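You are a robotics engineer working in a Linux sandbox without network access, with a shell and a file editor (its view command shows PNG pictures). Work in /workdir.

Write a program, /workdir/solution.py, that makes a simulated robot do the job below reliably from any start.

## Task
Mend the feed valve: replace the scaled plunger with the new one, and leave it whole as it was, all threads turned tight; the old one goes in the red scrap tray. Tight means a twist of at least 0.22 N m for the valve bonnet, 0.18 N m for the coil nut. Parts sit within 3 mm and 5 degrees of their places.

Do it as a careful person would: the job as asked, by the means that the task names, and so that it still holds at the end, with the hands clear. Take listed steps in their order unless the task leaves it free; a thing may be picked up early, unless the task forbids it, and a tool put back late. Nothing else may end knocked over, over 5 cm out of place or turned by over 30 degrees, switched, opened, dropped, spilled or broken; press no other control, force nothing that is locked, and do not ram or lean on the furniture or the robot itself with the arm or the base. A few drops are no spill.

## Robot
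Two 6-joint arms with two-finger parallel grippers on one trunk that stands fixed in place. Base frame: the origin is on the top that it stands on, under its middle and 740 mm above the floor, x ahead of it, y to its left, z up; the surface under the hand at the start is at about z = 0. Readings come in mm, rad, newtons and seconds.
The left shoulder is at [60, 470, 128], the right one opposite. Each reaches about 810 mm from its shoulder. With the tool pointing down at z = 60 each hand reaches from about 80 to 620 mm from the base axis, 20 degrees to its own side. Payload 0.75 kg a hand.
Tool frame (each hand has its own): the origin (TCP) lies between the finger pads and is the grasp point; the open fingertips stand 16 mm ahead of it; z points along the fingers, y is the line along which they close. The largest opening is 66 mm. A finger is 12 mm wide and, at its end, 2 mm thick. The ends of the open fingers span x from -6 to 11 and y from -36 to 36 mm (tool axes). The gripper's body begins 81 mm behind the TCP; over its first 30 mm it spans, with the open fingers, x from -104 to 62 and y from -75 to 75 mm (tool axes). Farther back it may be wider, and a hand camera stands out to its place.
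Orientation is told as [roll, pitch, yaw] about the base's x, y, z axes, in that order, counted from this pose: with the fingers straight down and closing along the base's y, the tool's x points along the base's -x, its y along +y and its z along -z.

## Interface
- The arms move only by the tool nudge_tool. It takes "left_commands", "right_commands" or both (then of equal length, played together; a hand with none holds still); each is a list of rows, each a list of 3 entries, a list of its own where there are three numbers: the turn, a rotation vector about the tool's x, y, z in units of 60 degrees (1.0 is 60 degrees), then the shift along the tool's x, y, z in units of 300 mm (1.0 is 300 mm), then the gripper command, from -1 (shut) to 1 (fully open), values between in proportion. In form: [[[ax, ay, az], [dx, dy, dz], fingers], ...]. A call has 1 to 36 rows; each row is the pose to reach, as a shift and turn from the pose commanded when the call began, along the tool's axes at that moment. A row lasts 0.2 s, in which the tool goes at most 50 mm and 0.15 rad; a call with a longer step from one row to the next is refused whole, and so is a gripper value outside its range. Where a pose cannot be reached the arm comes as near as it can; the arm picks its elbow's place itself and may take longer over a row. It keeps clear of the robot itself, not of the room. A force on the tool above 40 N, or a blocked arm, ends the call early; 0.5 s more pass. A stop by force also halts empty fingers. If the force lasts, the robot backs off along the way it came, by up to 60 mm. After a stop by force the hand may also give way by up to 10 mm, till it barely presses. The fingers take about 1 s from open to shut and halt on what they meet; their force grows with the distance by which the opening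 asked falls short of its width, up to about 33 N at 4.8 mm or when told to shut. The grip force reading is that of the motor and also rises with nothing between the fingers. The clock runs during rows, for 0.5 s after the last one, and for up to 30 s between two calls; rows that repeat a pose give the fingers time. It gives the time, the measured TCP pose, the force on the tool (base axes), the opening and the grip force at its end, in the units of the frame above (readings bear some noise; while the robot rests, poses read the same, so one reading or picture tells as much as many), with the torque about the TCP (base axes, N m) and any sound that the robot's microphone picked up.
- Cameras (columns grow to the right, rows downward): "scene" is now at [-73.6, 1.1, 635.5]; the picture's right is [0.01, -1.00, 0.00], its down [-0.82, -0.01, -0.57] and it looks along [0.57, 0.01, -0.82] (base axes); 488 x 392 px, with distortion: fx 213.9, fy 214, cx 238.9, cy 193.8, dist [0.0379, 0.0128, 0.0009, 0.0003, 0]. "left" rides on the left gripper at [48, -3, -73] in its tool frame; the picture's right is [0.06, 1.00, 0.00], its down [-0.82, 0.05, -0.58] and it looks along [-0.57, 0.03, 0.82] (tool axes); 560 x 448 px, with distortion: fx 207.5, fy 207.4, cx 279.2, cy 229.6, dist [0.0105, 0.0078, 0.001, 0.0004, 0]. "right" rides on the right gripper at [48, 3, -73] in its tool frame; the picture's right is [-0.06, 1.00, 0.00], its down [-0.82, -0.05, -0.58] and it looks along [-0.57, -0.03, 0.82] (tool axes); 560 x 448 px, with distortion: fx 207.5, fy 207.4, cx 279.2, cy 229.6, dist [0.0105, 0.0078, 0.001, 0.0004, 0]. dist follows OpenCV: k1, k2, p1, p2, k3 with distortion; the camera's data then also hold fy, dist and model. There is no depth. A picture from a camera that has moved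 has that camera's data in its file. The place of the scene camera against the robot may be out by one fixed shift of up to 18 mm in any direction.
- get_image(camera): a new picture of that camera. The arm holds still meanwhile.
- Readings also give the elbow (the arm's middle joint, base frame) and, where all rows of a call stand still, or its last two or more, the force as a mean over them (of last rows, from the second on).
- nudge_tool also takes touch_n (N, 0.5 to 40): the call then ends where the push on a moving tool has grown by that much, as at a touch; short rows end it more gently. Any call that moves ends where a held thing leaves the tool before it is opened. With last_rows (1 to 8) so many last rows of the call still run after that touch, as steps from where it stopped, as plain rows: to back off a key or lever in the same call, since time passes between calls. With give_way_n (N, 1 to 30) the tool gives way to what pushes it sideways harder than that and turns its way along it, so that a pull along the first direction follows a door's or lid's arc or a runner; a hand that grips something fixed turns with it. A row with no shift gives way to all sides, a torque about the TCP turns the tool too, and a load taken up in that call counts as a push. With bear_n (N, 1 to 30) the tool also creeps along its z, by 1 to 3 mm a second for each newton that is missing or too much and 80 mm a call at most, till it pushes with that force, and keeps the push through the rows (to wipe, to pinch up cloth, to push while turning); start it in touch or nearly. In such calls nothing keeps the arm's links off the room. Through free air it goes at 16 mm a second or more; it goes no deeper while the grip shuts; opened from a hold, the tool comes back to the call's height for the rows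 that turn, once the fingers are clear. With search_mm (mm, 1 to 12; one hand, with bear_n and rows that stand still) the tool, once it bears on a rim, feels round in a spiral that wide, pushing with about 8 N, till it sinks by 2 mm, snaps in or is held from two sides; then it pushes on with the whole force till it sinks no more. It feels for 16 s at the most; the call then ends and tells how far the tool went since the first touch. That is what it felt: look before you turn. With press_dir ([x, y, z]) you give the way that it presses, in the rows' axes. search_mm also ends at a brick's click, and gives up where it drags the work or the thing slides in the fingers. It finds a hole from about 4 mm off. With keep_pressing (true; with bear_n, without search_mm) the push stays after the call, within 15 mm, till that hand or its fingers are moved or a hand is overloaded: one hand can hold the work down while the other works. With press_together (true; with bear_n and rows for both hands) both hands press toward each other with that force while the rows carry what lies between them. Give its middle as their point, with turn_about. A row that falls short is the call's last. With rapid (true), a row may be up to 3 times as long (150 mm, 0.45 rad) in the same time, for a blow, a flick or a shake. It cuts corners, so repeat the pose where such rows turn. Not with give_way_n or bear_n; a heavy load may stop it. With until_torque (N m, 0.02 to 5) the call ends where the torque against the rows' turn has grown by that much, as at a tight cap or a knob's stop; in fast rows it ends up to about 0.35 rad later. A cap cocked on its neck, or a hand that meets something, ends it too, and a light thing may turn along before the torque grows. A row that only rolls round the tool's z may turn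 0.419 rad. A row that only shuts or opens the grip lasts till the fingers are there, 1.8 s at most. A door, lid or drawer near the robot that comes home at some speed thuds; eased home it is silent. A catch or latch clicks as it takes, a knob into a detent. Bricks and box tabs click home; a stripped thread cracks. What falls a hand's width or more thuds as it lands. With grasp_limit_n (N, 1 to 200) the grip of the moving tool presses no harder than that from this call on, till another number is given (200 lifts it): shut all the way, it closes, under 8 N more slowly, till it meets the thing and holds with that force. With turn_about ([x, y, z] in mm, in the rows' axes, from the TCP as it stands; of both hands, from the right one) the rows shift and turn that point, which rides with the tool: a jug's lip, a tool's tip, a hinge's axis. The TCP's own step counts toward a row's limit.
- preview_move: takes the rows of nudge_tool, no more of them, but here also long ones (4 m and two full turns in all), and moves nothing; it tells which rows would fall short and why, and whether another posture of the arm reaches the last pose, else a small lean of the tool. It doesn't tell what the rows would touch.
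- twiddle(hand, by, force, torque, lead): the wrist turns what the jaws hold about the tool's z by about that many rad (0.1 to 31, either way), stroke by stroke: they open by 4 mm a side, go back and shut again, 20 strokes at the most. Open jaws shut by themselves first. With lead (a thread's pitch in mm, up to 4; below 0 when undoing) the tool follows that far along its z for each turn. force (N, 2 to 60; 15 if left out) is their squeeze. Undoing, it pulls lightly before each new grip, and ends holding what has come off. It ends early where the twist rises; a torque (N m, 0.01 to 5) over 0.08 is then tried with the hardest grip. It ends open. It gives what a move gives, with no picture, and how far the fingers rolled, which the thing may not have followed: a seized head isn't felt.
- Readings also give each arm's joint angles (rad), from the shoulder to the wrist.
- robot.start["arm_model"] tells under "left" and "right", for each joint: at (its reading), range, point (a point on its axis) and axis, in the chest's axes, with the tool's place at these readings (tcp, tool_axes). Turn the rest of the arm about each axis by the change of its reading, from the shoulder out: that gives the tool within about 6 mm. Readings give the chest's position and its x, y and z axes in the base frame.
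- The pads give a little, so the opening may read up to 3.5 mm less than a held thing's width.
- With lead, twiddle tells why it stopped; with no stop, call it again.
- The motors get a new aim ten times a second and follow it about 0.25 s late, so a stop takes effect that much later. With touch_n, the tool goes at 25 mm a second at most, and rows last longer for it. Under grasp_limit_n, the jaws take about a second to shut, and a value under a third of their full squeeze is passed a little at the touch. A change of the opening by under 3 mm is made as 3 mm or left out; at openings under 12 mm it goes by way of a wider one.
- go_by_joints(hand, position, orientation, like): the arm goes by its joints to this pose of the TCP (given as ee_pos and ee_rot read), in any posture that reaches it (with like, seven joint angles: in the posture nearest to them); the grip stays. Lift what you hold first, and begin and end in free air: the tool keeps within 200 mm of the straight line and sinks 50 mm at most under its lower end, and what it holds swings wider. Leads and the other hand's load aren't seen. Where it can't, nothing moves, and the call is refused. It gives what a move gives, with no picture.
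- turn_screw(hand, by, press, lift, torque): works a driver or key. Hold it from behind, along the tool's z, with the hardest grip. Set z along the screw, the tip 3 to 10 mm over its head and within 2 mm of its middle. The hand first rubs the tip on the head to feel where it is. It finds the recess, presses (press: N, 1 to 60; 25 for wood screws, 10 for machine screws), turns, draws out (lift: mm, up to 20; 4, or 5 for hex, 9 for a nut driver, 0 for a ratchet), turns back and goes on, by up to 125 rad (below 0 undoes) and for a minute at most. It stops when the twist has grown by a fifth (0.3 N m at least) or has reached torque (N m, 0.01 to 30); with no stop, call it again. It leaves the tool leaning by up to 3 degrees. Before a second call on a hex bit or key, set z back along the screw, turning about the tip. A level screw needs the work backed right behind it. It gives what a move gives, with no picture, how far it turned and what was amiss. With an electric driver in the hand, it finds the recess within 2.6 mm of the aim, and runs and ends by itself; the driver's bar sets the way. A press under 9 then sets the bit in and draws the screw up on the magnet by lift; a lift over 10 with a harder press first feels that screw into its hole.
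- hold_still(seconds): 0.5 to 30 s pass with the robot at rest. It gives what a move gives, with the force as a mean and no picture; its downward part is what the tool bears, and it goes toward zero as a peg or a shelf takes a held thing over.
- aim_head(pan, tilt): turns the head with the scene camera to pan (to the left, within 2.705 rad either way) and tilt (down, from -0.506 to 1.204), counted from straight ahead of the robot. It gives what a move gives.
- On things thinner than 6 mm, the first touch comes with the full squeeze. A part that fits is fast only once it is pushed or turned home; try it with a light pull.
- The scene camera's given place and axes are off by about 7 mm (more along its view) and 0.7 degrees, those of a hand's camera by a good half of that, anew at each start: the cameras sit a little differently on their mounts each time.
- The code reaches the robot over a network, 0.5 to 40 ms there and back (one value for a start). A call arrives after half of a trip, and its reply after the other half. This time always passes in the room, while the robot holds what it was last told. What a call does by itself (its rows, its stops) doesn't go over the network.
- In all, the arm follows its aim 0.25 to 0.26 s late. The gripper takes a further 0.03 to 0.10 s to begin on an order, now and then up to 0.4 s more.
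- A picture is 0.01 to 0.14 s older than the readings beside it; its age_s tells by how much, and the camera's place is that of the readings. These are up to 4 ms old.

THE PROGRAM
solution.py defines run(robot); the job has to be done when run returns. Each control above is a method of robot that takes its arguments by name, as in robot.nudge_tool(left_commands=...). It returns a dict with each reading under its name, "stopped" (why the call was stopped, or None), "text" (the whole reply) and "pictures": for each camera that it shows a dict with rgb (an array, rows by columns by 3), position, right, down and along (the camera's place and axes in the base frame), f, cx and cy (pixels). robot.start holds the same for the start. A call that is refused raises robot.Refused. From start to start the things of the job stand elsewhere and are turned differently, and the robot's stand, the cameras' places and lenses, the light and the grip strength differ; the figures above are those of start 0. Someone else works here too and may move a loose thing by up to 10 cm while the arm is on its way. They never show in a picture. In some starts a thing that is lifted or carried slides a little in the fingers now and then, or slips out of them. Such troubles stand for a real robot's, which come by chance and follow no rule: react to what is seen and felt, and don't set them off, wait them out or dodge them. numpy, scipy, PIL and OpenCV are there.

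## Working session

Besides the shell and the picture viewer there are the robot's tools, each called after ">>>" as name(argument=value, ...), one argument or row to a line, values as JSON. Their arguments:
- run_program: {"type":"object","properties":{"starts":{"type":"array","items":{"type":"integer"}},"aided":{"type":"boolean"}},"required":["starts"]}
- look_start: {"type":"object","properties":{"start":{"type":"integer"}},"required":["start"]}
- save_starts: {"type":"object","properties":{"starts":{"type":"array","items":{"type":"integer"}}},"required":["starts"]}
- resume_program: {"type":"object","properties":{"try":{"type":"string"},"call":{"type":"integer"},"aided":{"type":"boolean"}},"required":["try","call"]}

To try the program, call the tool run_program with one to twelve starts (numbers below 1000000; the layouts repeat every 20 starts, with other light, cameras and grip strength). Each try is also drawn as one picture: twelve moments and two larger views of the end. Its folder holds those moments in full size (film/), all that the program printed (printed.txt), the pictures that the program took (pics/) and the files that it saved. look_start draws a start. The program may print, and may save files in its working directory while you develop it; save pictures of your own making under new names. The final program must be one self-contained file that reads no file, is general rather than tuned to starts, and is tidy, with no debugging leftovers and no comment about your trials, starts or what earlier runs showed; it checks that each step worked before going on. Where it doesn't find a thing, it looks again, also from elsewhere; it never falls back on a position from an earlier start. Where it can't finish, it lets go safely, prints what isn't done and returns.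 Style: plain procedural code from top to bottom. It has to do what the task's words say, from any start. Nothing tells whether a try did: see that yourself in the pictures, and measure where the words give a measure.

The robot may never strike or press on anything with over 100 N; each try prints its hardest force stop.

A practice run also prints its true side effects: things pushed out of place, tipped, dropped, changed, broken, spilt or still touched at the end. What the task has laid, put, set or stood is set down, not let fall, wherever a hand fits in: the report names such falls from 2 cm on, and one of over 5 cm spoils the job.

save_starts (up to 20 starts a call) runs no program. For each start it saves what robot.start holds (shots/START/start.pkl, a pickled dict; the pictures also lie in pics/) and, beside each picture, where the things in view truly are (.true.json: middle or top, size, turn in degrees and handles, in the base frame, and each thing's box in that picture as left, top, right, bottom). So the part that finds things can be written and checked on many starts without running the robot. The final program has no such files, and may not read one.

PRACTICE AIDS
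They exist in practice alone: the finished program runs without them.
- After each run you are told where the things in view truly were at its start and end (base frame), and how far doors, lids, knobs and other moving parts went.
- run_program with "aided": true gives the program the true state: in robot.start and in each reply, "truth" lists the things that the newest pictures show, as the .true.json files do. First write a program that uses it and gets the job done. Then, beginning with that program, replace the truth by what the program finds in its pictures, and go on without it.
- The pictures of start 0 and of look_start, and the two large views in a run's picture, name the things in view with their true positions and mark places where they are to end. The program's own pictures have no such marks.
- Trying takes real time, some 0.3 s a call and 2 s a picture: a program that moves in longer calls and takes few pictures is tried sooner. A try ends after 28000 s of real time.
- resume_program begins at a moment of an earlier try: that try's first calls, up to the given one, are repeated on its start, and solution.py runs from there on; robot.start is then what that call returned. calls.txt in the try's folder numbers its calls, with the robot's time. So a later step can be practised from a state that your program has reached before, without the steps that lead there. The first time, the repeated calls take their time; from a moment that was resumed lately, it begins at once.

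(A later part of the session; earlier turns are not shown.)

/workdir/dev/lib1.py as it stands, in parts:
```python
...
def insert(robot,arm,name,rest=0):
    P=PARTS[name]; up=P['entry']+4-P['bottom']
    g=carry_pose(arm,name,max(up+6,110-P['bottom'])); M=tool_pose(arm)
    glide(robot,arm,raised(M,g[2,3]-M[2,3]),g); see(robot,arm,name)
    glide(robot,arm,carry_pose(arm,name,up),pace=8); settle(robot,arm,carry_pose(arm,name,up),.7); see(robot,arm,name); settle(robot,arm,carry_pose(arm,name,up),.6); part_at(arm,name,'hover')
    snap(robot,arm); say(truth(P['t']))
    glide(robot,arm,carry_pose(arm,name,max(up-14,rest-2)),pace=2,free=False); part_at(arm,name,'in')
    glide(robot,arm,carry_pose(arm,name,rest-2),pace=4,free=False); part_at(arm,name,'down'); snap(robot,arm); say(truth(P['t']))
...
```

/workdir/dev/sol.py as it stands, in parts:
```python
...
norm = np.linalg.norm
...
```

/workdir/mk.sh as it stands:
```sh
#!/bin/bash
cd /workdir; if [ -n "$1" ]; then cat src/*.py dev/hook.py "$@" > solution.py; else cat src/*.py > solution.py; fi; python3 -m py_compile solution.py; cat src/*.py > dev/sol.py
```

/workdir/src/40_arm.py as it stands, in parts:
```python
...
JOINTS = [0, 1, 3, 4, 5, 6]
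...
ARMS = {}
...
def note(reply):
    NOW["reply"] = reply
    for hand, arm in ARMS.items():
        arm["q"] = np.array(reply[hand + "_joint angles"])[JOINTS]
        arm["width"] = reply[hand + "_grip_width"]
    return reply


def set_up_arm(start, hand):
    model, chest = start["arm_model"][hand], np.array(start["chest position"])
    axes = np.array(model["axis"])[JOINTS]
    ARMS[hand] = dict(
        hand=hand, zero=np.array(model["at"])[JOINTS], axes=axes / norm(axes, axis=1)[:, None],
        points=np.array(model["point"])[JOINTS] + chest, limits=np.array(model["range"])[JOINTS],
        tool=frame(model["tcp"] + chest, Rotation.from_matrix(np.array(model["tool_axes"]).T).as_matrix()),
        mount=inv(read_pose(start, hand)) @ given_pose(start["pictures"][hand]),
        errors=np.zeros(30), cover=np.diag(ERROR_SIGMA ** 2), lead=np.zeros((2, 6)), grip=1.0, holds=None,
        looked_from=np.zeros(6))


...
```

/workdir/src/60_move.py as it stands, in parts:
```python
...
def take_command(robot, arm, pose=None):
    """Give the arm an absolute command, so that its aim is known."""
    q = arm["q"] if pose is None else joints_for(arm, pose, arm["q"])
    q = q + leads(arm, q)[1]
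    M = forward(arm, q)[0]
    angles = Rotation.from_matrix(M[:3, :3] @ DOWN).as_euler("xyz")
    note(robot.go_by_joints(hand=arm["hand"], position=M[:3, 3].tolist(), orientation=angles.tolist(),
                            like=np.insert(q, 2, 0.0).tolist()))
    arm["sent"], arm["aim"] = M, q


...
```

>>> run_program(
  starts=[0,4],
)

```text
start 0: the program ran to its end; ended at 709 s after 467 calls; force stops 0; side effects: none; picture: runs/022_start0/film.png
truly, at the start (base frame, mm): new plunger middle [271.0, -237.0, 38.0], turned 171.0 degrees; valve coil middle [360.0, -20.0, 101.0], turned -90.0 degrees; coil washer middle [355.0, -20.0, 126.0], turned -90.0 degrees; valve bonnet middle [355.0, -20.0, 102.0], turned -90.0 degrees; coil nut middle [355.0, -20.0, 137.0], turned -90.0 degrees; red scrap tray top [405.0, 190.0, 16.0], turned -180.0 degrees; feed valve body middle [355.0, -20.0, 43.0], turned -90.0 degrees; valve kit board middle [355.0, -20.0, 14.0], turned -90.0 degrees; red scrap tray middle [405.0, 190.0, 26.0], turned -90.0 degrees; valve leaflet middle [643.0, 209.0, 133.0], turned -89.0 degrees; red plug middle [224.0, 438.0, 7.0], turned -90.0 degrees
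truly, at the end (base frame, mm): valve coil middle [360.0, -20.0, 101.0], turned -91.0 degrees; coil washer middle [356.0, -20.0, 126.0], turned -98.0 degrees; valve bonnet middle [355.0, -20.0, 102.0], turned 16.0 degrees; coil nut middle [355.0, -20.0, 137.0], turned 92.0 degrees; scaled plunger middle [407.0, 187.0, 42.0], turned -90.0 degrees; red scrap tray top [406.0, 189.0, 16.0], turned -180.0 degrees; red plug middle [224.0, 438.0, 7.0], turned -90.0 degrees; red plug middle [224.0, 462.0, 7.0], turned -90.0 degrees; red scrap tray middle [406.0, 189.0, 26.0], turned -90.0 degrees; yellow plug middle [224.0, 485.0, 7.0], turned -90.0 degrees; red lead middle [381.0, 451.0, 3.0]; yellow plug middle [224.0, 509.0, 7.0], turned -90.0 degrees; blue work t-shirt middle [358.0, -558.0, 48.0], its own corners (two of the hem, then the upper outer ends) [[349.0, -465.0, 9.0], [377.0, -568.0, 6.0], [228.0, -477.0, 16.0], [417.0, -489.0, 5.0]], the middle of its top edge [326.0, -667.0, 9.0], 12% lying open; green plug middle [224.0, 532.0, 7.0], turned -90.0 degrees; yellow lead middle [381.0, 498.0, 3.0]; white laundry tote middle [335.0, -566.0, 38.0], turned -180.0 degrees
bonnet: twist 0.50 N m, 0.3 mm above its place
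nut: twist 0.38 N m, -0.4 mm above its place

start 4: the program ran to its end; ended at 77 s after 48 calls; force stops 0; side effects: feed cover is still touched; feed nut is still touched; picture: runs/022_start4/film.png
truly, at the start (base frame, mm): new plunger middle [265.0, -200.0, 38.0], turned -66.0 degrees; valve coil middle [360.0, 30.0, 101.0], turned -90.0 degrees; coil washer middle [355.0, 30.0, 126.0], turned -90.0 degrees; valve bonnet middle [355.0, 30.0, 102.0], turned -90.0 degrees; coil nut middle [355.0, 30.0, 137.0], turned -90.0 degrees; red scrap tray top [405.0, 240.0, 16.0], turned -180.0 degrees; feed valve body middle [355.0, 30.0, 43.0], turned -90.0 degrees; red scrap tray middle [405.0, 240.0, 26.0], turned -90.0 degrees; valve kit board middle [355.0, 30.0, 14.0], turned -90.0 degrees; valve leaflet middle [647.0, 264.0, 133.0], turned -90.0 degrees; red plug middle [224.0, 488.0, 7.0], turned -90.0 degrees; red lead middle [381.0, 500.0, 3.0]; red plug middle [224.0, 512.0, 7.0], turned -90.0 degrees
truly, at the end (base frame, mm): new plunger middle [265.0, -200.0, 38.0], turned -66.0 degrees; valve coil middle [366.0, 30.0, 106.0], turned -90.0 degrees; coil washer middle [365.0, 30.0, 132.0], turned -90.0 degrees; valve bonnet middle [362.0, 30.0, 108.0], turned -90.0 degrees; coil nut middle [365.0, 30.0, 143.0], turned -153.0 degrees; red scrap tray top [405.0, 240.0, 16.0], turned 180.0 degrees; feed valve body middle [356.0, 30.0, 49.0], turned -90.0 degrees; valve kit board middle [355.0, 30.0, 14.0], turned -90.0 degrees; red scrap tray middle [405.0, 240.0, 26.0], turned -90.0 degrees; blue work t-shirt middle [358.0, -508.0, 48.0], its own corners (two of the hem, then the upper outer ends) [[349.0, -415.0,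 9.0], [377.0, -519.0, 6.0], [228.0, -428.0, 16.0], [417.0, -439.0, 5.0]], the middle of its top edge [325.0, -617.0, 9.0], 12% lying open; white laundry tote middle [335.0, -516.0, 38.0], turned -180.0 degrees; valve leaflet middle [647.0, 264.0, 133.0], turned -90.0 degrees
  [40] STOPPED stopped in row 10 (left hand): the held thing left the tool; the commanded pose is now the measured one
Traceback (most recent call last):
  File "solution.py", line 1449, in run
    try: main(_Rec(robot))
         ~~~~^^^^^^^^^^^^^
  File "solution.py", line 1472, in main
    try: mend(robot)
         ~~~~^^^^^^^
  File "solution.py", line 1400, in mend
    take_off(robot, arm, name)
    ~~~~~~~~^^^^^^^^^^^^^^^^^^
  File "solution.py", line 1458, in g
    r=f(*a,**k)
  File "solution.py", line 1257, in take_off
    unscrew(robot, arm, name)
    ~~~~~~~^^^^^^^^^^^^^^^^^^
  File "solution.py", line 1458, in g
    r=f(*a,**k)
  File "solution.py", line 1225, in unscrew
    new_stroke(robot, arm, name, height, STROKE)
    ~~~~~~~~~~^^^^^^^^^^^^^^^^^^^^^^^^^^^^^^^^^^
  File "solution.py", line 1206, in new_stroke
    raise Failed(f"the fingers did not get a grip on the {name}")
<run_path>.Failed: the fingers did not get a grip on the nut
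```

```bash
cd /workdir && cat runs/022_start4/trace.txt; cat > dev/calls.py <<'E'
import sys,pickle,numpy as np
np.set_printoptions(linewidth=220,suppress=True,precision=2)
L=pickle.load(open('/workdir/runs/%s/log.pkl'%sys.argv[1],'rb'))['log']
a,b=int(sys.argv[2]),int(sys.argv[3])
last='right'
for i,(n,k,r,x) in enumerate(L,1):
    h=k.get('hand') or k.get('camera') or ('left' if 'left_commands' in k else 'right' if 'right_commands' in k else last); last=h
    if not a<=i<=b: continue
    if n=='get_image': print(i,'image',h); continue
    rows=k.get(h+'_commands'); d=''
    if rows: d='%dr t%s s%s g%.2f'%(len(rows),np.round(np.array(rows[-1][0])*1.047,2),np.round(np.array(rows[-1][1])*300,1),rows[-1][2])
    print(i,n[:5],h[0],d,'| t%.0f'%r['clock'],'p',np.array(r[h+'_ee_pos']),'q6 %.2f'%r[h+'_joint angles'][-1],'F',np.round(r[h+'_contact_force']),'T%.2f'%r[h+'_ft_torque'][2],'w',r[h+'_grip_width'],r[h+'_grasp_force'],(r.get('stopped') or '')[:60])
E
python3 dev/calls.py 022_start4 26 48
```

```text
[2] > calibrate r
[4] find_fingertips r = True tip 0.98
[4] take_bearings r = True boa 0.88 bod 0.82 bon 0.84 coi 0.89 was 1.00 nut 0.98
[6] take_bearings r = True boa 0.83 bod 0.90 bon 0.92 coi 0.87 was 0.90 nut 0.99
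[8] take_bearings r = True boa 0.88 bod 0.87 bon 0.90 coi 0.94 was 0.98 nut 0.97
[10] take_bearings r = True boa 0.86 bod 0.93 bon 0.80 coi 0.93 was 0.95 nut 0.94
[10] > search r new plunger
[12] take_bearings r = True boa 0.88 bod 0.90 coi 1.00
[12] spot r new plunger = True boa 0.88 bod 0.90 coi 1.00 new 0.67 at [ -89.9 -230.3   12. ] tilt [-0. -0.]
[13] > calibrate l
[15] find_fingertips l = True tip 0.92
[15] take_bearings l = True boa 0.73 bod 0.68 bon 0.59 coi 0.74 was 0.96 nut 0.89
[17] take_bearings l = True boa 0.70 bod 0.82 bon 0.45 coi 0.91 was 0.85 nut 0.79
[19] take_bearings l = True boa 0.82 bod 0.72 bon 0.51 coi 0.91 was 0.88 nut 0.75
[21] take_bearings l = True boa 0.69 bod 0.79 bon 0.80 coi 0.96 was 0.73 nut 0.82
[21] > search l tray
[23] take_bearings l = True boa 0.79 bod 0.66 coi 0.77
[23] spot_tray l = True [ 49.46 209.53]
[23] > take_off l nut
[26] inspect l nut = True boa 0.62 bod 0.75 bon 0.85 coi 0.90 was 0.82 nut 0.65 at [  0.1   0.3 130. ] tilt [0.  0.1]
[28] inspect l nut = True boa 0.61 bod 0.75 bon 0.78 coi 0.98 was 0.85 nut 0.76 at [  0.    0.4 130. ] tilt [0.  0.1]
[34] > unscrew l nut
26 image left
27 nudge l 5r t[ 0.01 -0.01 -0.  ] s[ 0.1  2.2 15.6] g0.34 | t45 p [356.9  32.8 147.8] q6 0.94 F [  9. -11.   2.] T-0.03 w 44.1 0.1 
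28 image left
29 nudge l 2r t[ 0.01 -0.01  0.  ] s[-5.1  2.2 -6. ] g0.34 | t46 p [357.3  32.4 154.2] q6 0.94 F [  8. -12.   2.] T0.11 w 44.1 0.1 
30 nudge l 2r t[-0.03  0.03 -0.01] s[ 1.8  2.1 18.5] g0.34 | t47 p [355.1  35.6 146.1] q6 0.95 F [ 4. -4.  3.] T-0.06 w 44.1 0.1 
31 nudge l 4r t[ 0.01 -0.01  0.01] s[-1.6 -2.1 -4.7] g0.34 | t49 p [355.9  33.4 150.7] q6 0.94 F [-8. 10. -4.] T0.06 w 44.1 0.0 
32 nudge l 2r t[ 0.01 -0.01 -0.01] s[-0.5  0.3 -4.4] g0.34 | t50 p [357.8  32.9 150.6] q6 0.95 F [ 2. -5.  2.] T-0.08 w 44.1 0.1 
33 nudge l 2r t[-0.01  0.01  0.02] s[4.  0.6 2.3] g0.34 | t50 p [356.2  35.8 149.6] q6 0.94 F [-4.  4. -2.] T0.04 w 44.1 0.1 
34 nudge l 2r t[ 0.02 -0.01 -0.01] s[-2.2 -3.1 -4.1] g0.34 | t51 p [358.1  32.7 149.8] q6 0.94 F [ 1. -1. -1.] T0.00 w 44.1 0.0 
35 nudge l 2r t[0. 0. 0.] s[0 0 0] g0.16 | t52 p [358.4  32.8 150. ] q6 0.95 F [-1.  3. -2.] T-0.08 w 38.1 0.0 
36 nudge l 5r t[-0.   -0.   -1.65] s[ 0.1  0.1 -0. ] g0.16 | t54 p [358.2  32.7 153.5] q6 2.59 F [-4.  6. -4.] T-0.04 w 38.1 0.0 
37 nudge l 2r t[-0.02 -0.03  0.01] s[-2.6  1.4 10. ] g0.16 | t55 p [356.7  34.4 150.8] q6 2.59 F [-2.  3.  0.] T0.04 w 38.1 0.1 
38 nudge l 2r t[0. 0. 0.] s[0 0 0] g-1.00 | t56 p [357.   34.8 150.4] q6 2.59 F [-4.  5.  1.] T0.04 w 26.7 32.7 
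39 nudge l 6r t[0.   0.   0.59] s[ 0.  -0.1 -0. ] g-1.00 | t58 p [357.8  34.9 150.4] q6 2.01 F [ 6. -8. 10.] T0.31 w 26.7 32.5 
40 nudge l 12r t[-0.   -0.   -1.68] s[ 0.1  0.1 -0. ] g-1.00 | t61 p [372.2  46.7 149.3] q6 -1.72 F [-2.  3. -0.] T-0.02 w 0.0 25.8 stopped in row 10 (left hand): the held thing left the tool;
41 go_by l  | t62 p [372.5  46.5 150.6] q6 -1.72 F [ 1. -0. -0.] T-0.03 w 0.0 25.5 
42 nudge l 2r t[0. 0. 0.] s[0 0 0] g0.16 | t63 p [372.2  46.6 150.7] q6 -1.72 F [-2.  2. -2.] T-0.01 w 38.1 0.0 
43 nudge l 11r t[0.   0.   1.96] s[ 0.1 -0.1 -0. ] g0.16 | t66 p [370.   44.1 157.9] q6 2.59 F [-2.  2.  0.] T-0.06 w 38.1 0.1 
44 nudge l 4r t[-0.02  0.02  0.02] s[13.4 19.4  5.5] g0.16 | t67 p [367.2  39.2 153. ] q6 2.62 F [2. 2. 2.] T-0.06 w 38.4 1.7 
45 nudge l 4r t[0.   0.01 0.01] s[-0.5  2.  -6.4] g0.16 | t68 p [366.5  38.9 149.8] q6 2.62 F [ 9. -8.  2.] T0.10 w 38.4 1.4 
46 nudge l 4r t[0.01 0.02 0.  ] s[  2.2   0.5 -10.7] g0.16 | t70 p [366.1  39.2 151.5] q6 2.61 F [ 4.  2. -6.] T0.04 w 38.4 1.8 
47 nudge l 4r t[-0.01 -0.01 -0.01] s[-1.1  2.1  3.9] g0.16 | t71 p [365.9  39.1 151.7] q6 2.61 F [10. -6. -1.] T-0.05 w 38.4 1.4 
48 nudge l 2r t[0. 0. 0.] s[0 0 0] g-1.00 | t76 p [365.   39.5 153.2] q6 2.62 F [ 8. -5. -1.] T-0.08 w 30.9 33.2 
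```

View /workdir/runs/022_start4/film.png

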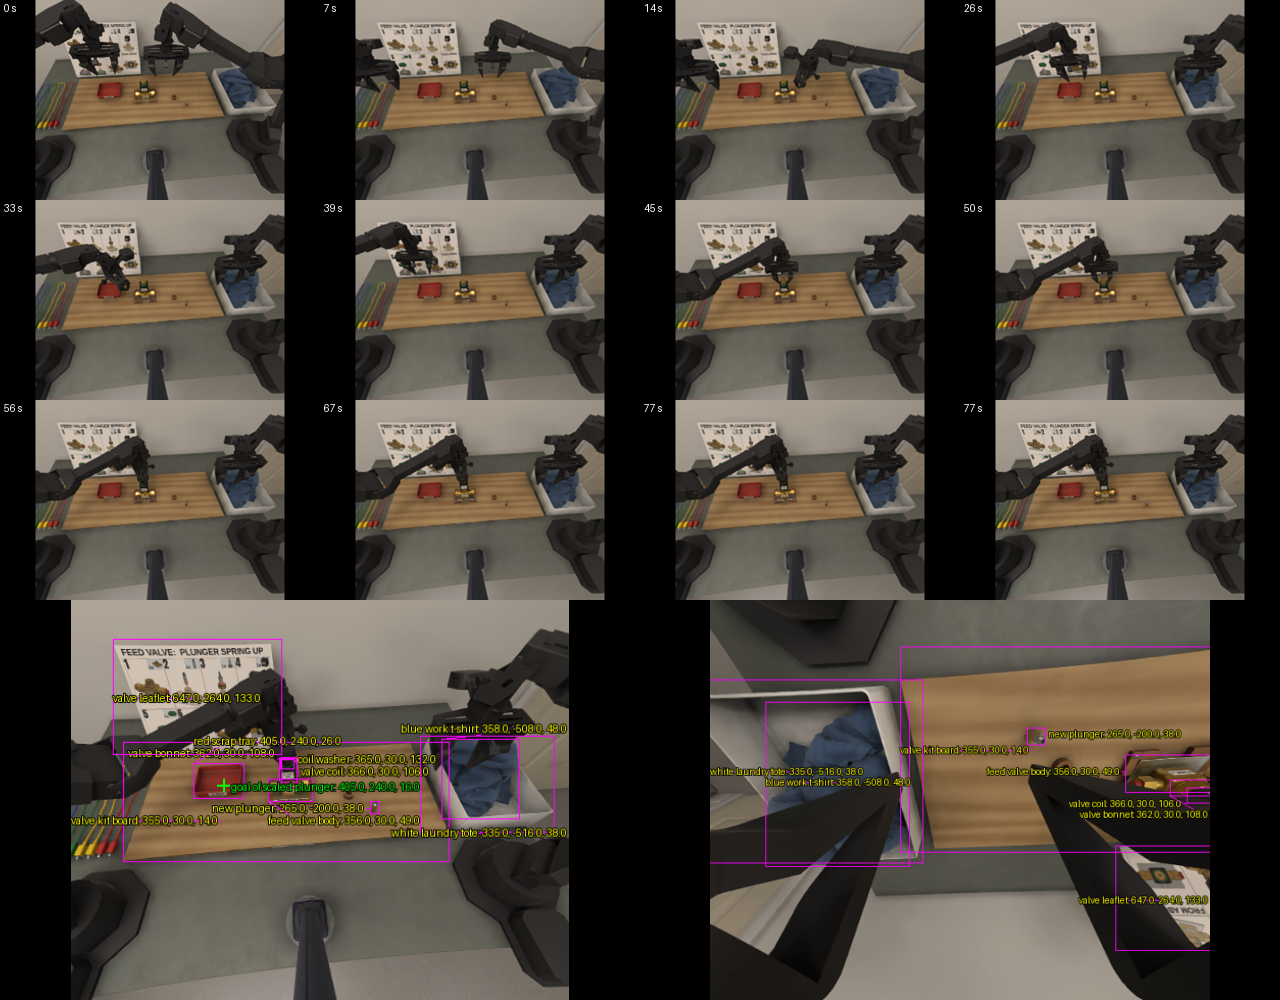

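```bash
cd /workdir && cat > dev/joints.py <<'E'
import sys,pickle,numpy as np
np.set_printoptions(linewidth=220,suppress=True,precision=1)
L=pickle.load(open('/workdir/runs/%s/log.pkl'%sys.argv[1],'rb'))['log']
a,b=int(sys.argv[2]),int(sys.argv[3]); J=[0,1,3,4,5,6]; prev={}
for i,(n,k,r,x) in enumerate(L,1):
    if n=='get_image': continue
    h=k.get('hand') or ('left' if 'left_commands' in k else 'right')
    q=np.array(r[h+'_joint angles'])[J]; aim,lead=x[h]
    if aim is not None and h in prev and a<=i<=b and prev[h][1] is not None:
        f=lambda v:' '.join('%5.0f'%u for u in np.clip(1000*v,-999,999))
        print(i,h[0],'dq',f(q-prev[h][0]),'| daim',f(aim-prev[h][1]),'| aim-q',f(aim-q),'| lead',' '.join('%3.0f/%-3.0f'%(1000*u,1000*v) for u,v in lead.T))
    prev[h]=(q,aim)
E
python3 dev/joints.py 022_start4 3 40; python3 dev/joints.py 022_start0 26 50
```

```text
5 r dq   238   103  -166  -117  -190   154 | daim   235   102  -164  -120  -200   153 | aim-q     3    -6   -23    -1    -2     3 | lead   0/0     0/0    -1/-0   -0/-0    0/1    -0/-1 
7 r dq  -103  -272   509    -2  -352  -999 | daim  -114  -299   540     2  -358  -999 | aim-q    -8   -34     7     3    -7   -11 | lead  -0/-0    0/1    -0/-0    1/-0    1/1    -0/-1 
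9 r dq    36   324  -518    -7   155   999 | daim    51   353  -552   -12   166   999 | aim-q     7    -5   -27    -2     4     5 | lead  -1/-0   -1/1     0/2     1/-0   -0/1    -1/-2 
11 r dq   -40  -254   387    14   209   -44 | daim   -52  -276   411    16   208   -55 | aim-q    -6   -27    -3     1     3    -5 | lead  -1/-0   -0/1    -0/2     1/-0   -0/1    -1/-2 
13 r dq  -251  -698   575    -5   123  -251 | daim  -253  -688   576    -6   123  -252 | aim-q    -7   -17    -2    -1     2    -6 | lead  -1/-0    0/1    -0/1     1/-1   -0/0    -1/-1 
16 l dq   244   171  -265   -98     9   215 | daim   245   169  -269  -103    12   215 | aim-q     6    -9   -21     0     6     2 | lead  -0/-0    0/0     1/0     0/0    -0/-0   -0/-1 
18 l dq  -133  -379   645    30  -566  -999 | daim  -143  -393   659    32  -572  -999 | aim-q    -4   -24    -7     3     0    -6 | lead   0/0    -0/-0    1/0     1/0     0/0    -0/-2 
20 l dq    70   442  -698   -24   416   999 | daim    79   461  -717   -29   420   999 | aim-q     4    -4   -26    -2     4     4 | lead   0/0     1/-0    1/-0    1/0     1/1    -0/-2 
22 l dq  -387  -288   461    -4   -33  -393 | daim  -398  -307   478    -4   -29  -399 | aim-q    -6   -23    -9    -3     8    -2 | lead   0/0     1/1     0/-1    0/-1    1/1    -0/-2 
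24 l dq    -2     0     2    -3     1     0 | daim     0     0     0     0     0     0 | aim-q    -4   -23   -11     0     7    -2 | lead  -0/-0    2/1    -0/-2    1/-1    1/1     1/-2 
25 l dq   370   464  -730     7   266   372 | daim   381   479  -741     6   262   380 | aim-q     7    -8   -22    -0     4     6 | lead  -0/-0    2/1    -0/-2    1/-1    1/1     1/-2 
27 l dq     3   -16   116    -4   -98     5 | daim     0   -43   129    -5  -101     3 | aim-q     4   -35    -9    -2     1     4 | lead  -0/0     2/1     0/-2    0/-2    1/1     1/-1 
29 l dq     0    -8    -7    -2     2     0 | daim   -11    -2   -16     1     7   -11 | aim-q    -7   -29   -18     2     6    -7 | lead  -0/0     1/1    -0/-2    1/-2    2/1     1/-2 
30 l dq     0     0    26     0    -6     2 | daim     0    26    16     2     2     7 | aim-q    -7    -3   -28     3    14    -3 | lead  -0/-0    2/1     1/-2    1/-2    2/1     0/-2 
31 l dq     0    10   -32     4    18    -7 | daim    -1     0   -16     2     0    -7 | aim-q    -8   -13   -12     2    -4    -3 | lead  -1/-0    2/2     0/-4    1/-1    2/3     0/-2 
32 l dq    -1     0    -1    -2    -5     7 | daim    -0    -7    -2    -2     0    12 | aim-q    -7   -20   -13     2     1     2 | lead  -1/-0    2/1     2/-4    1/-2    2/1     1/-2 
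33 l dq     0     0     3     0    12    -4 | daim     6     0     8    -2     8   -11 | aim-q    -1   -20    -8    -0    -3    -5 | lead  -1/-0    2/1     2/-4    1/-2    2/1     1/-2 
34 l dq     0     0     2     0   -18     0 | daim     0     0   -13     0    -8    11 | aim-q    -1   -20   -24    -0     7     6 | lead  -1/-0    2/1     2/-4    1/-2    2/-0    1/-2 
35 l dq     0     0    -2    -2     0     7 | daim     0     0     0     0     0     0 | aim-q    -1   -20   -22     2     7    -1 | lead  -1/-0    2/1     2/-4    1/-2    4/0     1/-2 
36 l dq     0     0   -12     2    11   999 | daim     0     0     0     0     0   999 | aim-q    -1   -20   -10    -0    -4    12 | lead  -1/-0    2/1     2/-4    1/-2    4/0     1/-2 
37 l dq     0     2     7     0     5     4 | daim     0    15     6     0    11   -12 | aim-q    -1    -7   -10    -0     2    -4 | lead  -1/-0    2/1     2/-4    1/-2    4/0     1/-2 
38 l dq     0     0     0    -2     2     0 | daim     0     0     0     0     0     0 | aim-q    -1    -7   -10     2    -0    -4 | lead  -1/-0    2/1     1/-5    1/-2    4/-0    1/-2 
39 l dq    -2    -2     3    -1    -7  -580 | daim     0     0     0     0     0  -588 | aim-q     1    -5   -13     3     7   -12 | lead  -1/-0    2/1     1/-5    1/-2    4/-0    1/-2 
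40 l dq   -28     5    -3   -18    12  -999 | daim     0     0     0     0     0  -999 | aim-q    29   -10   -10    21    -5  -879 | lead  -1/-0    2/1     1/-5    1/-2    4/-0    1/-2 
27 r dq     2   -14   105    -5   -89    -3 | daim    -0   -48   139    -7  -104   -15 | aim-q     5   -40     7    -2    -8    -8 | lead  -0/0     1/2    -0/0     0/-2    0/0     0/-1 
29 r dq     1     0     0     3    13     0 | daim     1     3   -19     6    17     8 | aim-q     5   -38   -12     1    -3    -0 | lead  -0/0    -0/1     0/2     1/-1   -1/0    -0/-1 
30 r dq     0     0    -7    -1    -9     0 | daim    -5     0   -12    -2    -8     0 | aim-q     0   -37   -17     0    -2    -0 | lead  -0/0    -1/1     0/2     1/-2   -1/-1   -0/-1 
31 r dq     0    -2     2     0     9     0 | daim     0    15    18    -1    11     0 | aim-q     0   -20    -0    -1    -0    -0 | lead  -0/0    -1/1     1/3     1/-2   -1/-1   -0/-1 
32 r dq     0     0     0     1     1     0 | daim     0     0     0     0     0     0 | aim-q     0   -20    -0    -2    -1    -0 | lead  -0/0    -1/1     1/3     1/-2   -1/-2   -0/-1 
33 r dq     0     0    14     0    -5   999 | daim     0     0     0     0     0   999 | aim-q     0   -20   -14    -2     4    12 | lead  -0/0    -1/1     1/3     1/-2   -1/-2   -0/-1 
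34 r dq     0     0   -11     0    -9     4 | daim     0   -20   -10     1   -18   -12 | aim-q     0   -40   -14    -1    -5    -4 | lead  -0/0    -1/1     1/3     1/-2   -1/-2   -0/-1 
35 r dq     0    -2     7    -1     2    -2 | daim     0    17    15     0    12    -7 | aim-q     0   -21    -6     0     5    -9 | lead  -0/0    -2/1     3/3     1/-2   -1/-2   -0/-1 
36 r dq    -1     2     0     0     4    -3 | daim     0     0     0     0     0     0 | aim-q     1   -23    -6     0     1    -6 | lead  -0/0    -2/1     3/2     1/-2   -1/-1   -1/-1 
37 r dq    -2    -2     0    -2    -2  -573 | daim     0     0     0     0     0  -581 | aim-q     3   -21    -6     2     3   -14 | lead  -0/0    -2/1     3/2     1/-2   -1/-1   -1/-1 
38 r dq     3    -2     2    -2     0  -999 | daim     0     0     0     0     0  -999 | aim-q     0   -19    -8     4     3   -17 | lead  -0/0    -2/1     3/2     1/-2   -1/-1   -1/-1 
39 r dq     0     0     0     2     7    -9 | daim     0     0     0     0     0     0 | aim-q     0   -19    -8     2    -4    -8 | lead  -0/0    -2/1     3/2     1/-2   -1/-1   -1/-1 
40 r dq     0     0     2     2    -5   999 | daim     0     0     0     0     0   999 | aim-q     0   -19   -10     0     1    13 | lead  -0/0    -2/1     3/2     1/-2   -1/-1   -1/-1 
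41 r dq     0    -3    -2     1   -14     0 | daim     0   -20   -13    -1   -13   -14 | aim-q     0   -36   -21    -2     2    -1 | lead  -0/0    -2/1     3/2     1/-2   -1/-1   -1/-1 
42 r dq     0    -2     0    -3     8     0 | daim     0    13    10     1     7     0 | aim-q     0   -20   -11     2     1    -1 | lead  -0/0    -2/1     3/2     1/-2    1/-1   -1/-1 
43 r dq     0     0     0     0    -3     0 | daim     0     0     0     0     0     0 | aim-q     0   -20   -11     2     4    -1 | lead  -0/0    -2/1     3/2     1/-2    1/-1   -1/-1 
44 r dq     0     0     0     2     2  -576 | daim     0     0     0     0     0  -586 | aim-q     0   -20   -11     0     2   -11 | lead  -0/0    -2/1     3/2     1/-2    1/-1   -1/-1 
45 r dq    -1     0    -2     0     1  -999 | daim     0     0     0     0     0  -999 | aim-q     1   -20    -9     0     1   -13 | lead  -0/0    -2/1     3/2     1/-2    1/-1   -1/-1 
46 r dq     0     0     0     0    -1   -14 | daim     0     0     0     0     0     0 | aim-q     1   -20    -9     0     2     1 | lead  -0/0    -2/1     3/2     1/-2    1/-1   -1/-1 
47 r dq     0     0     0     1     3   999 | daim     0     0     0     0     0   999 | aim-q     1   -20    -9    -1    -1    15 | lead  -0/0    -2/1     3/2     1/-2    1/-1   -1/-1 
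48 r dq     0     0     0     0    -2     9 | daim     0     0     0     0     0     0 | aim-q     1   -20    -9    -1     1     6 | lead  -0/0    -2/1     3/2     1/-2    1/-1   -1/-1 
49 r dq     0     0     0     0     2  -587 | daim     0     0     0     0     0  -600 | aim-q     1   -20    -9    -1    -1    -7 | lead  -0/0    -2/1     3/2     1/-2    1/-1   -1/-1 
50 r dq     0     0    -2     0     0  -999 | daim     0     0     0     0     0  -999 | aim-q     1   -20    -7    -1    -1   -13 | lead  -0/0    -2/1     3/2     1/-2    1/-1   -1/-1 
```

```bash
cd /workdir && python3 dev/show.py 022_start4 26 28 --raw -c 2 -s 3.5 --half 90
```

```text
(no output)
```

View /tmp/m.png

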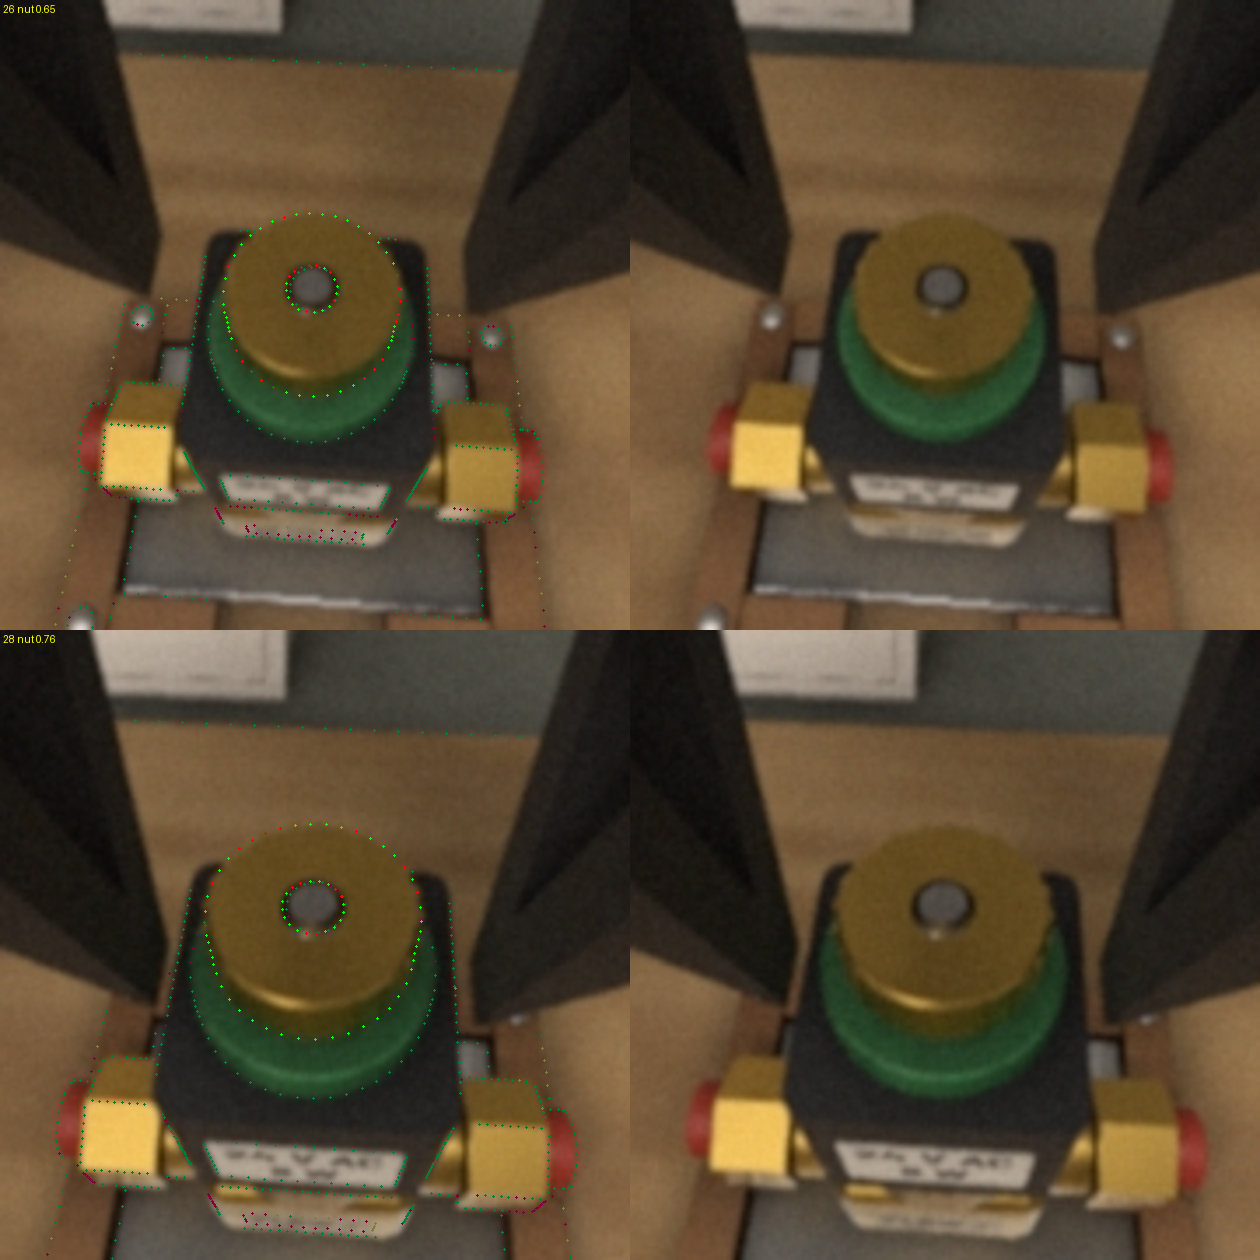

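```bash
cd /workdir && sed -n 36,42p runs/022_start4/calls.txt | cut -c1-200; cat > solution.py <<'E'
import numpy as np
np.set_printoptions(linewidth=200,suppress=True,precision=1)
def show(r,tag):
    print(tag,np.array(r['left_ee_pos']),'q6 %.2f'%r['left_joint angles'][-1],np.round(r['left_contact_force']),r['left_ft_torque'][2],r['left_grip_width'],r.get('stopped'),[ (t['name'][-4:],t['centre'],t.get('yaw'),t.get('tilt')) for t in r.get('truth',[]) if t['name'] in('coil nut',) and 'centre' in t])
def run(robot):
    show(robot.get_image(camera='left'),'start')
    def roll(a,n):
        return robot.nudge_tool(left_commands=[[[0,0,a*(i+1)/n/1.0472],[0,0,0],-1] for i in range(n)])
    roll(0.59,6); show(robot.get_image(camera='left'),'slow')
    for k in range(6):
        r=roll(0.768,2); show(robot.get_image(camera='left'),k)
        if r['stopped']: print(r['stopped']); break
E
```

```text
36 54.0 s nudge_tool
37 54.9 s nudge_tool
38 56.0 s nudge_tool
39 57.7 s nudge_tool
40 60.7 s nudge_tool
41 61.5 s go_by_joints
42 62.8 s nudge_tool
```

>>> resume_program(
  try="022_start4",
  call=38,
  aided=true,
)

```text
start 4: the program crashed; ended at 56 s after 1 calls; force stops 0; side effects: feed nut is still touched; picture: runs/023_start4/film.png
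truly, at the start (base frame, mm): new plunger middle [265.0, -200.0, 38.0], turned -66.0 degrees; valve coil middle [360.0, 30.0, 101.0], turned -90.0 degrees; coil washer middle [355.0, 30.0, 126.0], turned -90.0 degrees; valve bonnet middle [355.0, 30.0, 102.0], turned -90.0 degrees; coil nut middle [355.0, 30.0, 137.0], turned -90.0 degrees; red scrap tray top [405.0, 240.0, 16.0], turned -180.0 degrees; feed valve body middle [355.0, 30.0, 43.0], turned -90.0 degrees; red scrap tray middle [405.0, 240.0, 26.0], turned -90.0 degrees; valve kit board middle [355.0, 30.0, 14.0], turned -90.0 degrees; valve leaflet middle [647.0, 264.0, 133.0], turned -90.0 degrees; red plug middle [224.0, 488.0, 7.0], turned -90.0 degrees; red lead middle [381.0, 500.0, 3.0]; red plug middle [224.0, 512.0, 7.0], turned -90.0 degrees
truly, at the end (base frame, mm): new plunger middle [265.0, -200.0, 38.0], turned -66.0 degrees; valve coil middle [359.0, 30.0, 101.0], turned -90.0 degrees; coil washer middle [355.0, 30.0, 126.0], turned -90.0 degrees; valve bonnet middle [355.0, 30.0, 102.0], turned -90.0 degrees; coil nut middle [355.0, 30.0, 137.0], turned -90.0 degrees; red scrap tray top [405.0, 240.0, 16.0], turned 180.0 degrees; feed valve body middle [355.0, 30.0, 43.0], turned -90.0 degrees; valve kit board middle [355.0, 30.0, 14.0], turned -90.0 degrees; red scrap tray middle [405.0, 240.0, 26.0], turned -90.0 degrees; blue work t-shirt middle [358.0, -508.0, 48.0], its own corners (two of the hem, then the upper outer ends) [[349.0, -415.0, 9.0], [377.0, -519.0, 6.0], [228.0, -428.0, 16.0], [417.0, -439.0, 5.0]], the middle of its top edge [325.0, -617.0, 9.0], 12% lying open; white laundry tote middle [335.0, -516.0, 38.0], turned -180.0 degrees; valve leaflet middle [647.0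, 264.0, 133.0], turned -90.0 degrees
Traceback (most recent call last):
  File "solution.py", line 6, in run
    show(robot.get_image(camera='left'),'start')
    ~~~~^^^^^^^^^^^^^^^^^^^^^^^^^^^^^^^^^^^^^^^^
  File "solution.py", line 4, in show
    print(tag,np.array(r['left_ee_pos']),'q6 %.2f'%r['left_joint angles'][-1],np.round(r['left_contact_force']),r['left_ft_torque'][2],r['left_grip_width'],r.get('stopped'),[ (t['name'][-4:],t['centre'],t.get('yaw'),t.get('tilt')) for t in r.get('truth',[]) if t['name'] in('coil nut',) and 'centre' in t])
                       ~^^^^^^^^^^^^^^^
KeyError: 'left_ee_pos'
```

```bash
cd /workdir && cat > solution.py <<'E'
import numpy as np
np.set_printoptions(linewidth=200,suppress=True,precision=1)
def run(robot):
    def show(r,tag):
        p=robot.get_image(camera='left')
        print(tag,np.array(r['left_ee_pos']),'q6 %.2f'%r['left_joint angles'][-1],np.round(r['left_contact_force']),r['left_ft_torque'][2],r['left_grip_width'],r.get('stopped'),[ (t['centre'],t.get('yaw'),t.get('tilt')) for t in p.get('truth',[]) if t['name'] in('coil nut',) and 'centre' in t])
    show(robot.start,'start')
    def roll(a,n):
        return robot.nudge_tool(left_commands=[[[0,0,a*(i+1)/n/1.0472],[0,0,0],-1] for i in range(n)])
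    show(roll(0.59,6),'slow')
    for k in range(6):
        r=roll(0.768,2); show(r,k)
        if r['stopped']: break
E
```

```text
(no output)
```

>>> resume_program(
  try="022_start4",
  call=38,
  aided=true,
)

```text
start 4: the program ran to its end; ended at 62 s after 11 calls; force stops 0; side effects: feed nut is still touched; picture: runs/024_start4/film.png
truly, at the start (base frame, mm): new plunger middle [265.0, -200.0, 38.0], turned -66.0 degrees; valve coil middle [360.0, 30.0, 101.0], turned -90.0 degrees; coil washer middle [355.0, 30.0, 126.0], turned -90.0 degrees; valve bonnet middle [355.0, 30.0, 102.0], turned -90.0 degrees; coil nut middle [355.0, 30.0, 137.0], turned -90.0 degrees; red scrap tray top [405.0, 240.0, 16.0], turned -180.0 degrees; feed valve body middle [355.0, 30.0, 43.0], turned -90.0 degrees; red scrap tray middle [405.0, 240.0, 26.0], turned -90.0 degrees; valve kit board middle [355.0, 30.0, 14.0], turned -90.0 degrees; valve leaflet middle [647.0, 264.0, 133.0], turned -90.0 degrees; red plug middle [224.0, 488.0, 7.0], turned -90.0 degrees; red lead middle [381.0, 500.0, 3.0]; red plug middle [224.0, 512.0, 7.0], turned -90.0 degrees
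truly, at the end (base frame, mm): new plunger middle [265.0, -200.0, 38.0], turned -66.0 degrees; valve coil middle [359.0, 29.0, 101.0], turned -90.0 degrees; coil washer middle [354.0, 29.0, 126.0], turned -91.0 degrees; valve bonnet middle [354.0, 29.0, 102.0], turned -90.0 degrees; coil nut middle [354.0, 29.0, 137.0], turned -153.0 degrees; red scrap tray top [405.0, 240.0, 16.0], turned 180.0 degrees; feed valve body middle [354.0, 29.0, 43.0], turned -90.0 degrees; valve kit board middle [355.0, 30.0, 14.0], turned -90.0 degrees; red scrap tray middle [405.0, 240.0, 26.0], turned -90.0 degrees; blue work t-shirt middle [358.0, -508.0, 48.0], its own corners (two of the hem, then the upper outer ends) [[349.0, -415.0, 9.0], [377.0, -519.0, 6.0], [228.0, -428.0, 16.0], [417.0, -439.0, 5.0]], the middle of its top edge [325.0, -617.0, 9.0], 12% lying open; white laundry tote middle [335.0, -516.0, 38.0], turned -180.0 degrees; valve leaflet middle [647.0, 264.0, 133.0], turned -90.0 degrees
start [357.2  35.1 150.6] q6 2.59 [-3.  4. -0.] 0.02 26.7 None [([355.0, 30.0, 137.0], -90.0, 0)]
slow [357.9  34.8 150.2] q6 2.01 [  7. -10.   9.] 0.33 26.7 None [([355.0, 30.0, 137.0], -123.0, 0)]
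0 [361.6  35.1 150.2] q6 1.26 [-4.  6. -0.] 0.55 26.4 None [([355.0, 30.0, 137.0], -143.0, 0)]
1 [358.4  33.1 149.9] q6 0.49 [ 4. -8.  6.] 0.41 27.0 None [([355.0, 30.0, 137.0], -150.0, 0)]
2 [356.4  37.1 149.9] q6 -0.29 [-2.  2.  5.] 0.28 26.1 None [([355.0, 30.0, 137.0], -154.0, 0)]
3 [369.7  47.9 150.3] q6 -1.07 [-2.  4. -1.] -0.03 0.0 stopped in row 2 (left hand): the held thing left the tool; the commanded pose is now the measured one [([354.0, 29.0, 137.0], -153.0, 0)]
```

```bash
cd /workdir && python3 - <<'E'
import pickle,numpy as np
s=pickle.load(open('shots/0/start.pkl','rb'))
for h in('left','right'):
    m=s['arm_model'][h]; print(h,np.round(m['axis'],2).tolist(),m['range'],np.round(m['tool_axes'],2).tolist())
E
```

```text
left [[0.0, 0.0, -1.0], [0.87, 0.49, 0.0], [0.0, 0.0, 0.0], [0.87, 0.49, 0.0], [-0.47, 0.84, -0.28], [0.87, 0.49, -0.0], [0.01, -0.02, 1.0]] [[-3.05433, 3.05433], [-1.81514, 1.22173], [0.0, 0.0], [0.03491, 3.10669], [-3.05433, 3.05433], [-1.8326, 2.19911], [-3.05433, 3.05433]] [[-1.0, 0.01, 0.01], [0.01, 1.0, 0.02], [-0.01, 0.02, -1.0]]
right [[0.0, 0.0, 1.0], [-0.87, 0.5, 0.0], [0.0, 0.0, 0.0], [-0.87, 0.5, 0.0], [0.48, 0.82, 0.32], [-0.87, 0.5, 0.0], [-0.01, -0.02, -1.0]] [[-3.05433, 3.05433], [-1.81514, 1.22173], [0.0, 0.0], [0.03491, 3.10669], [-3.05433, 3.05433], [-1.8326, 2.19911], [-3.05433, 3.05433]] [[-1.0, -0.01, 0.01], [-0.01, 1.0, -0.02], [-0.01, -0.02, -1.0]]
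```

```bash
cd /workdir && python3 - <<'E'
p='src/40_arm.py'; s=open(p).read()
s=s.replace('''        arm["q"] = np.array(reply[hand + "_joint angles"])[JOINTS]
''','''        arm["q"] = np.array(reply[hand + "_joint angles"])[JOINTS] * arm["signs"]
''')
s=s.replace('''def set_up_arm(start, hand):
    model, chest = start["arm_model"][hand], np.array(start["chest position"])
    axes = np.array(model["axis"])[JOINTS]
    ARMS[hand] = dict(
        hand=hand, zero=np.array(model["at"])[JOINTS], axes=axes / norm(axes, axis=1)[:, None],
''','''def set_up_arm(start, hand):
    """Take over the arm's model, with the wrist's roll counted about the tool's z."""
    model, chest = start["arm_model"][hand], np.array(start["chest position"])
    axes = np.array(model["axis"])[JOINTS]
    signs = np.r_[np.ones(5), np.sign(axes[5] @ model["tool_axes"][2])]
    ARMS[hand] = dict(
        hand=hand, signs=signs, zero=np.array(model["at"])[JOINTS] * signs,
        axes=axes * (signs / norm(axes, axis=1))[:, None],
''')
open(p,'w').write(s)
p='src/60_move.py'; s=open(p).read()
s=s.replace('like=np.insert(q, 2, 0.0).tolist()','like=np.insert(q * arm["signs"], 2, 0.0).tolist()')
open(p,'w').write(s)
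E
grep -n "def face" -A6 src/60_move.py; python3 dev/calls.py 022_start0 33 40; grep -n "roll_to" src/80_job.py
```

```text
127:def face(robot, arm, yaw):
128-    """Roll the wrist until the tool has this yaw."""
129-    angle = wrap(arm["q"][5] - wrap(yaw - yaw_of(tool_pose(arm))))
130-    if abs(angle - arm["q"][5]) > 0.3:
131-        roll_to(robot, arm, np.clip(angle, -2.9, 2.9))
132-
133-
33 nudge r 4r t[0.  0.  1.6] s[ 0.  -0.1 -0. ] g0.16 | t50 p [354.  -26.7 150.3] q6 2.59 F [2. 2. 0.] T0.06 w 38.1 0.0 
34 nudge r 2r t[-0.02  0.04 -0.01] s[  4.1   1.3 -13.6] g0.16 | t51 p [355.8 -24.  153.3] q6 2.59 F [-1.  0. -3.] T0.00 w 38.1 0.1 
35 nudge r 2r t[ 0.02 -0.04 -0.  ] s[-4.3 -1.8 13.5] g0.16 | t52 p [355.1 -25.2 152. ] q6 2.59 F [4. 7. 2.] T-0.07 w 38.1 0.1 
36 nudge r 2r t[0. 0. 0.] s[0 0 0] g-1.00 | t53 p [355.7 -26.6 152.2] q6 2.59 F [-1. -2. -0.] T-0.10 w 26.9 33.5 
37 nudge r 6r t[-0.   -0.   -0.58] s[ 0.  0. -0.] g-1.00 | t55 p [356.6 -26.5 152.2] q6 2.01 F [8. 9. 4.] T-0.13 w 26.9 33.0 
38 nudge r 12r t[0.   0.   1.68] s[ 0.  -0.1 -0. ] g-1.00 | t58 p [354.9 -26.2 152.9] q6 -2.58 F [ 0. -1. -0.] T-0.08 w 26.9 33.8 
39 nudge r 2r t[0. 0. 0.] s[0 0 0] g0.16 | t59 p [354.1 -27.1 152.9] q6 -2.59 F [-4. -4. -2.] T-0.11 w 37.9 0.1 
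40 nudge r 13r t[-0.   -0.   -1.08] s[ 0.1  0.  -0. ] g0.16 | t62 p [354.1 -26.3 152.4] q6 2.59 F [-5. -6. -3.] T0.08 w 37.9 0.1 
31:    roll_to(robot, arm, roll)
56:            roll_to(robot, arm, STROKE - 0.6, 0.1)
57:            roll_to(robot, arm, -STROKE)
154:        free = roll_to(robot, arm, end, 0.25 if fast else 0.05, until_torque=0.1)
169:        roll_to(robot, arm, arm["aim"][5] + (0.02 if felt[-1] - idle > 0.2 else 0.04))
```

```bash
cd /workdir && ./mk.sh dev/full.py
```

```text
(no output)
```

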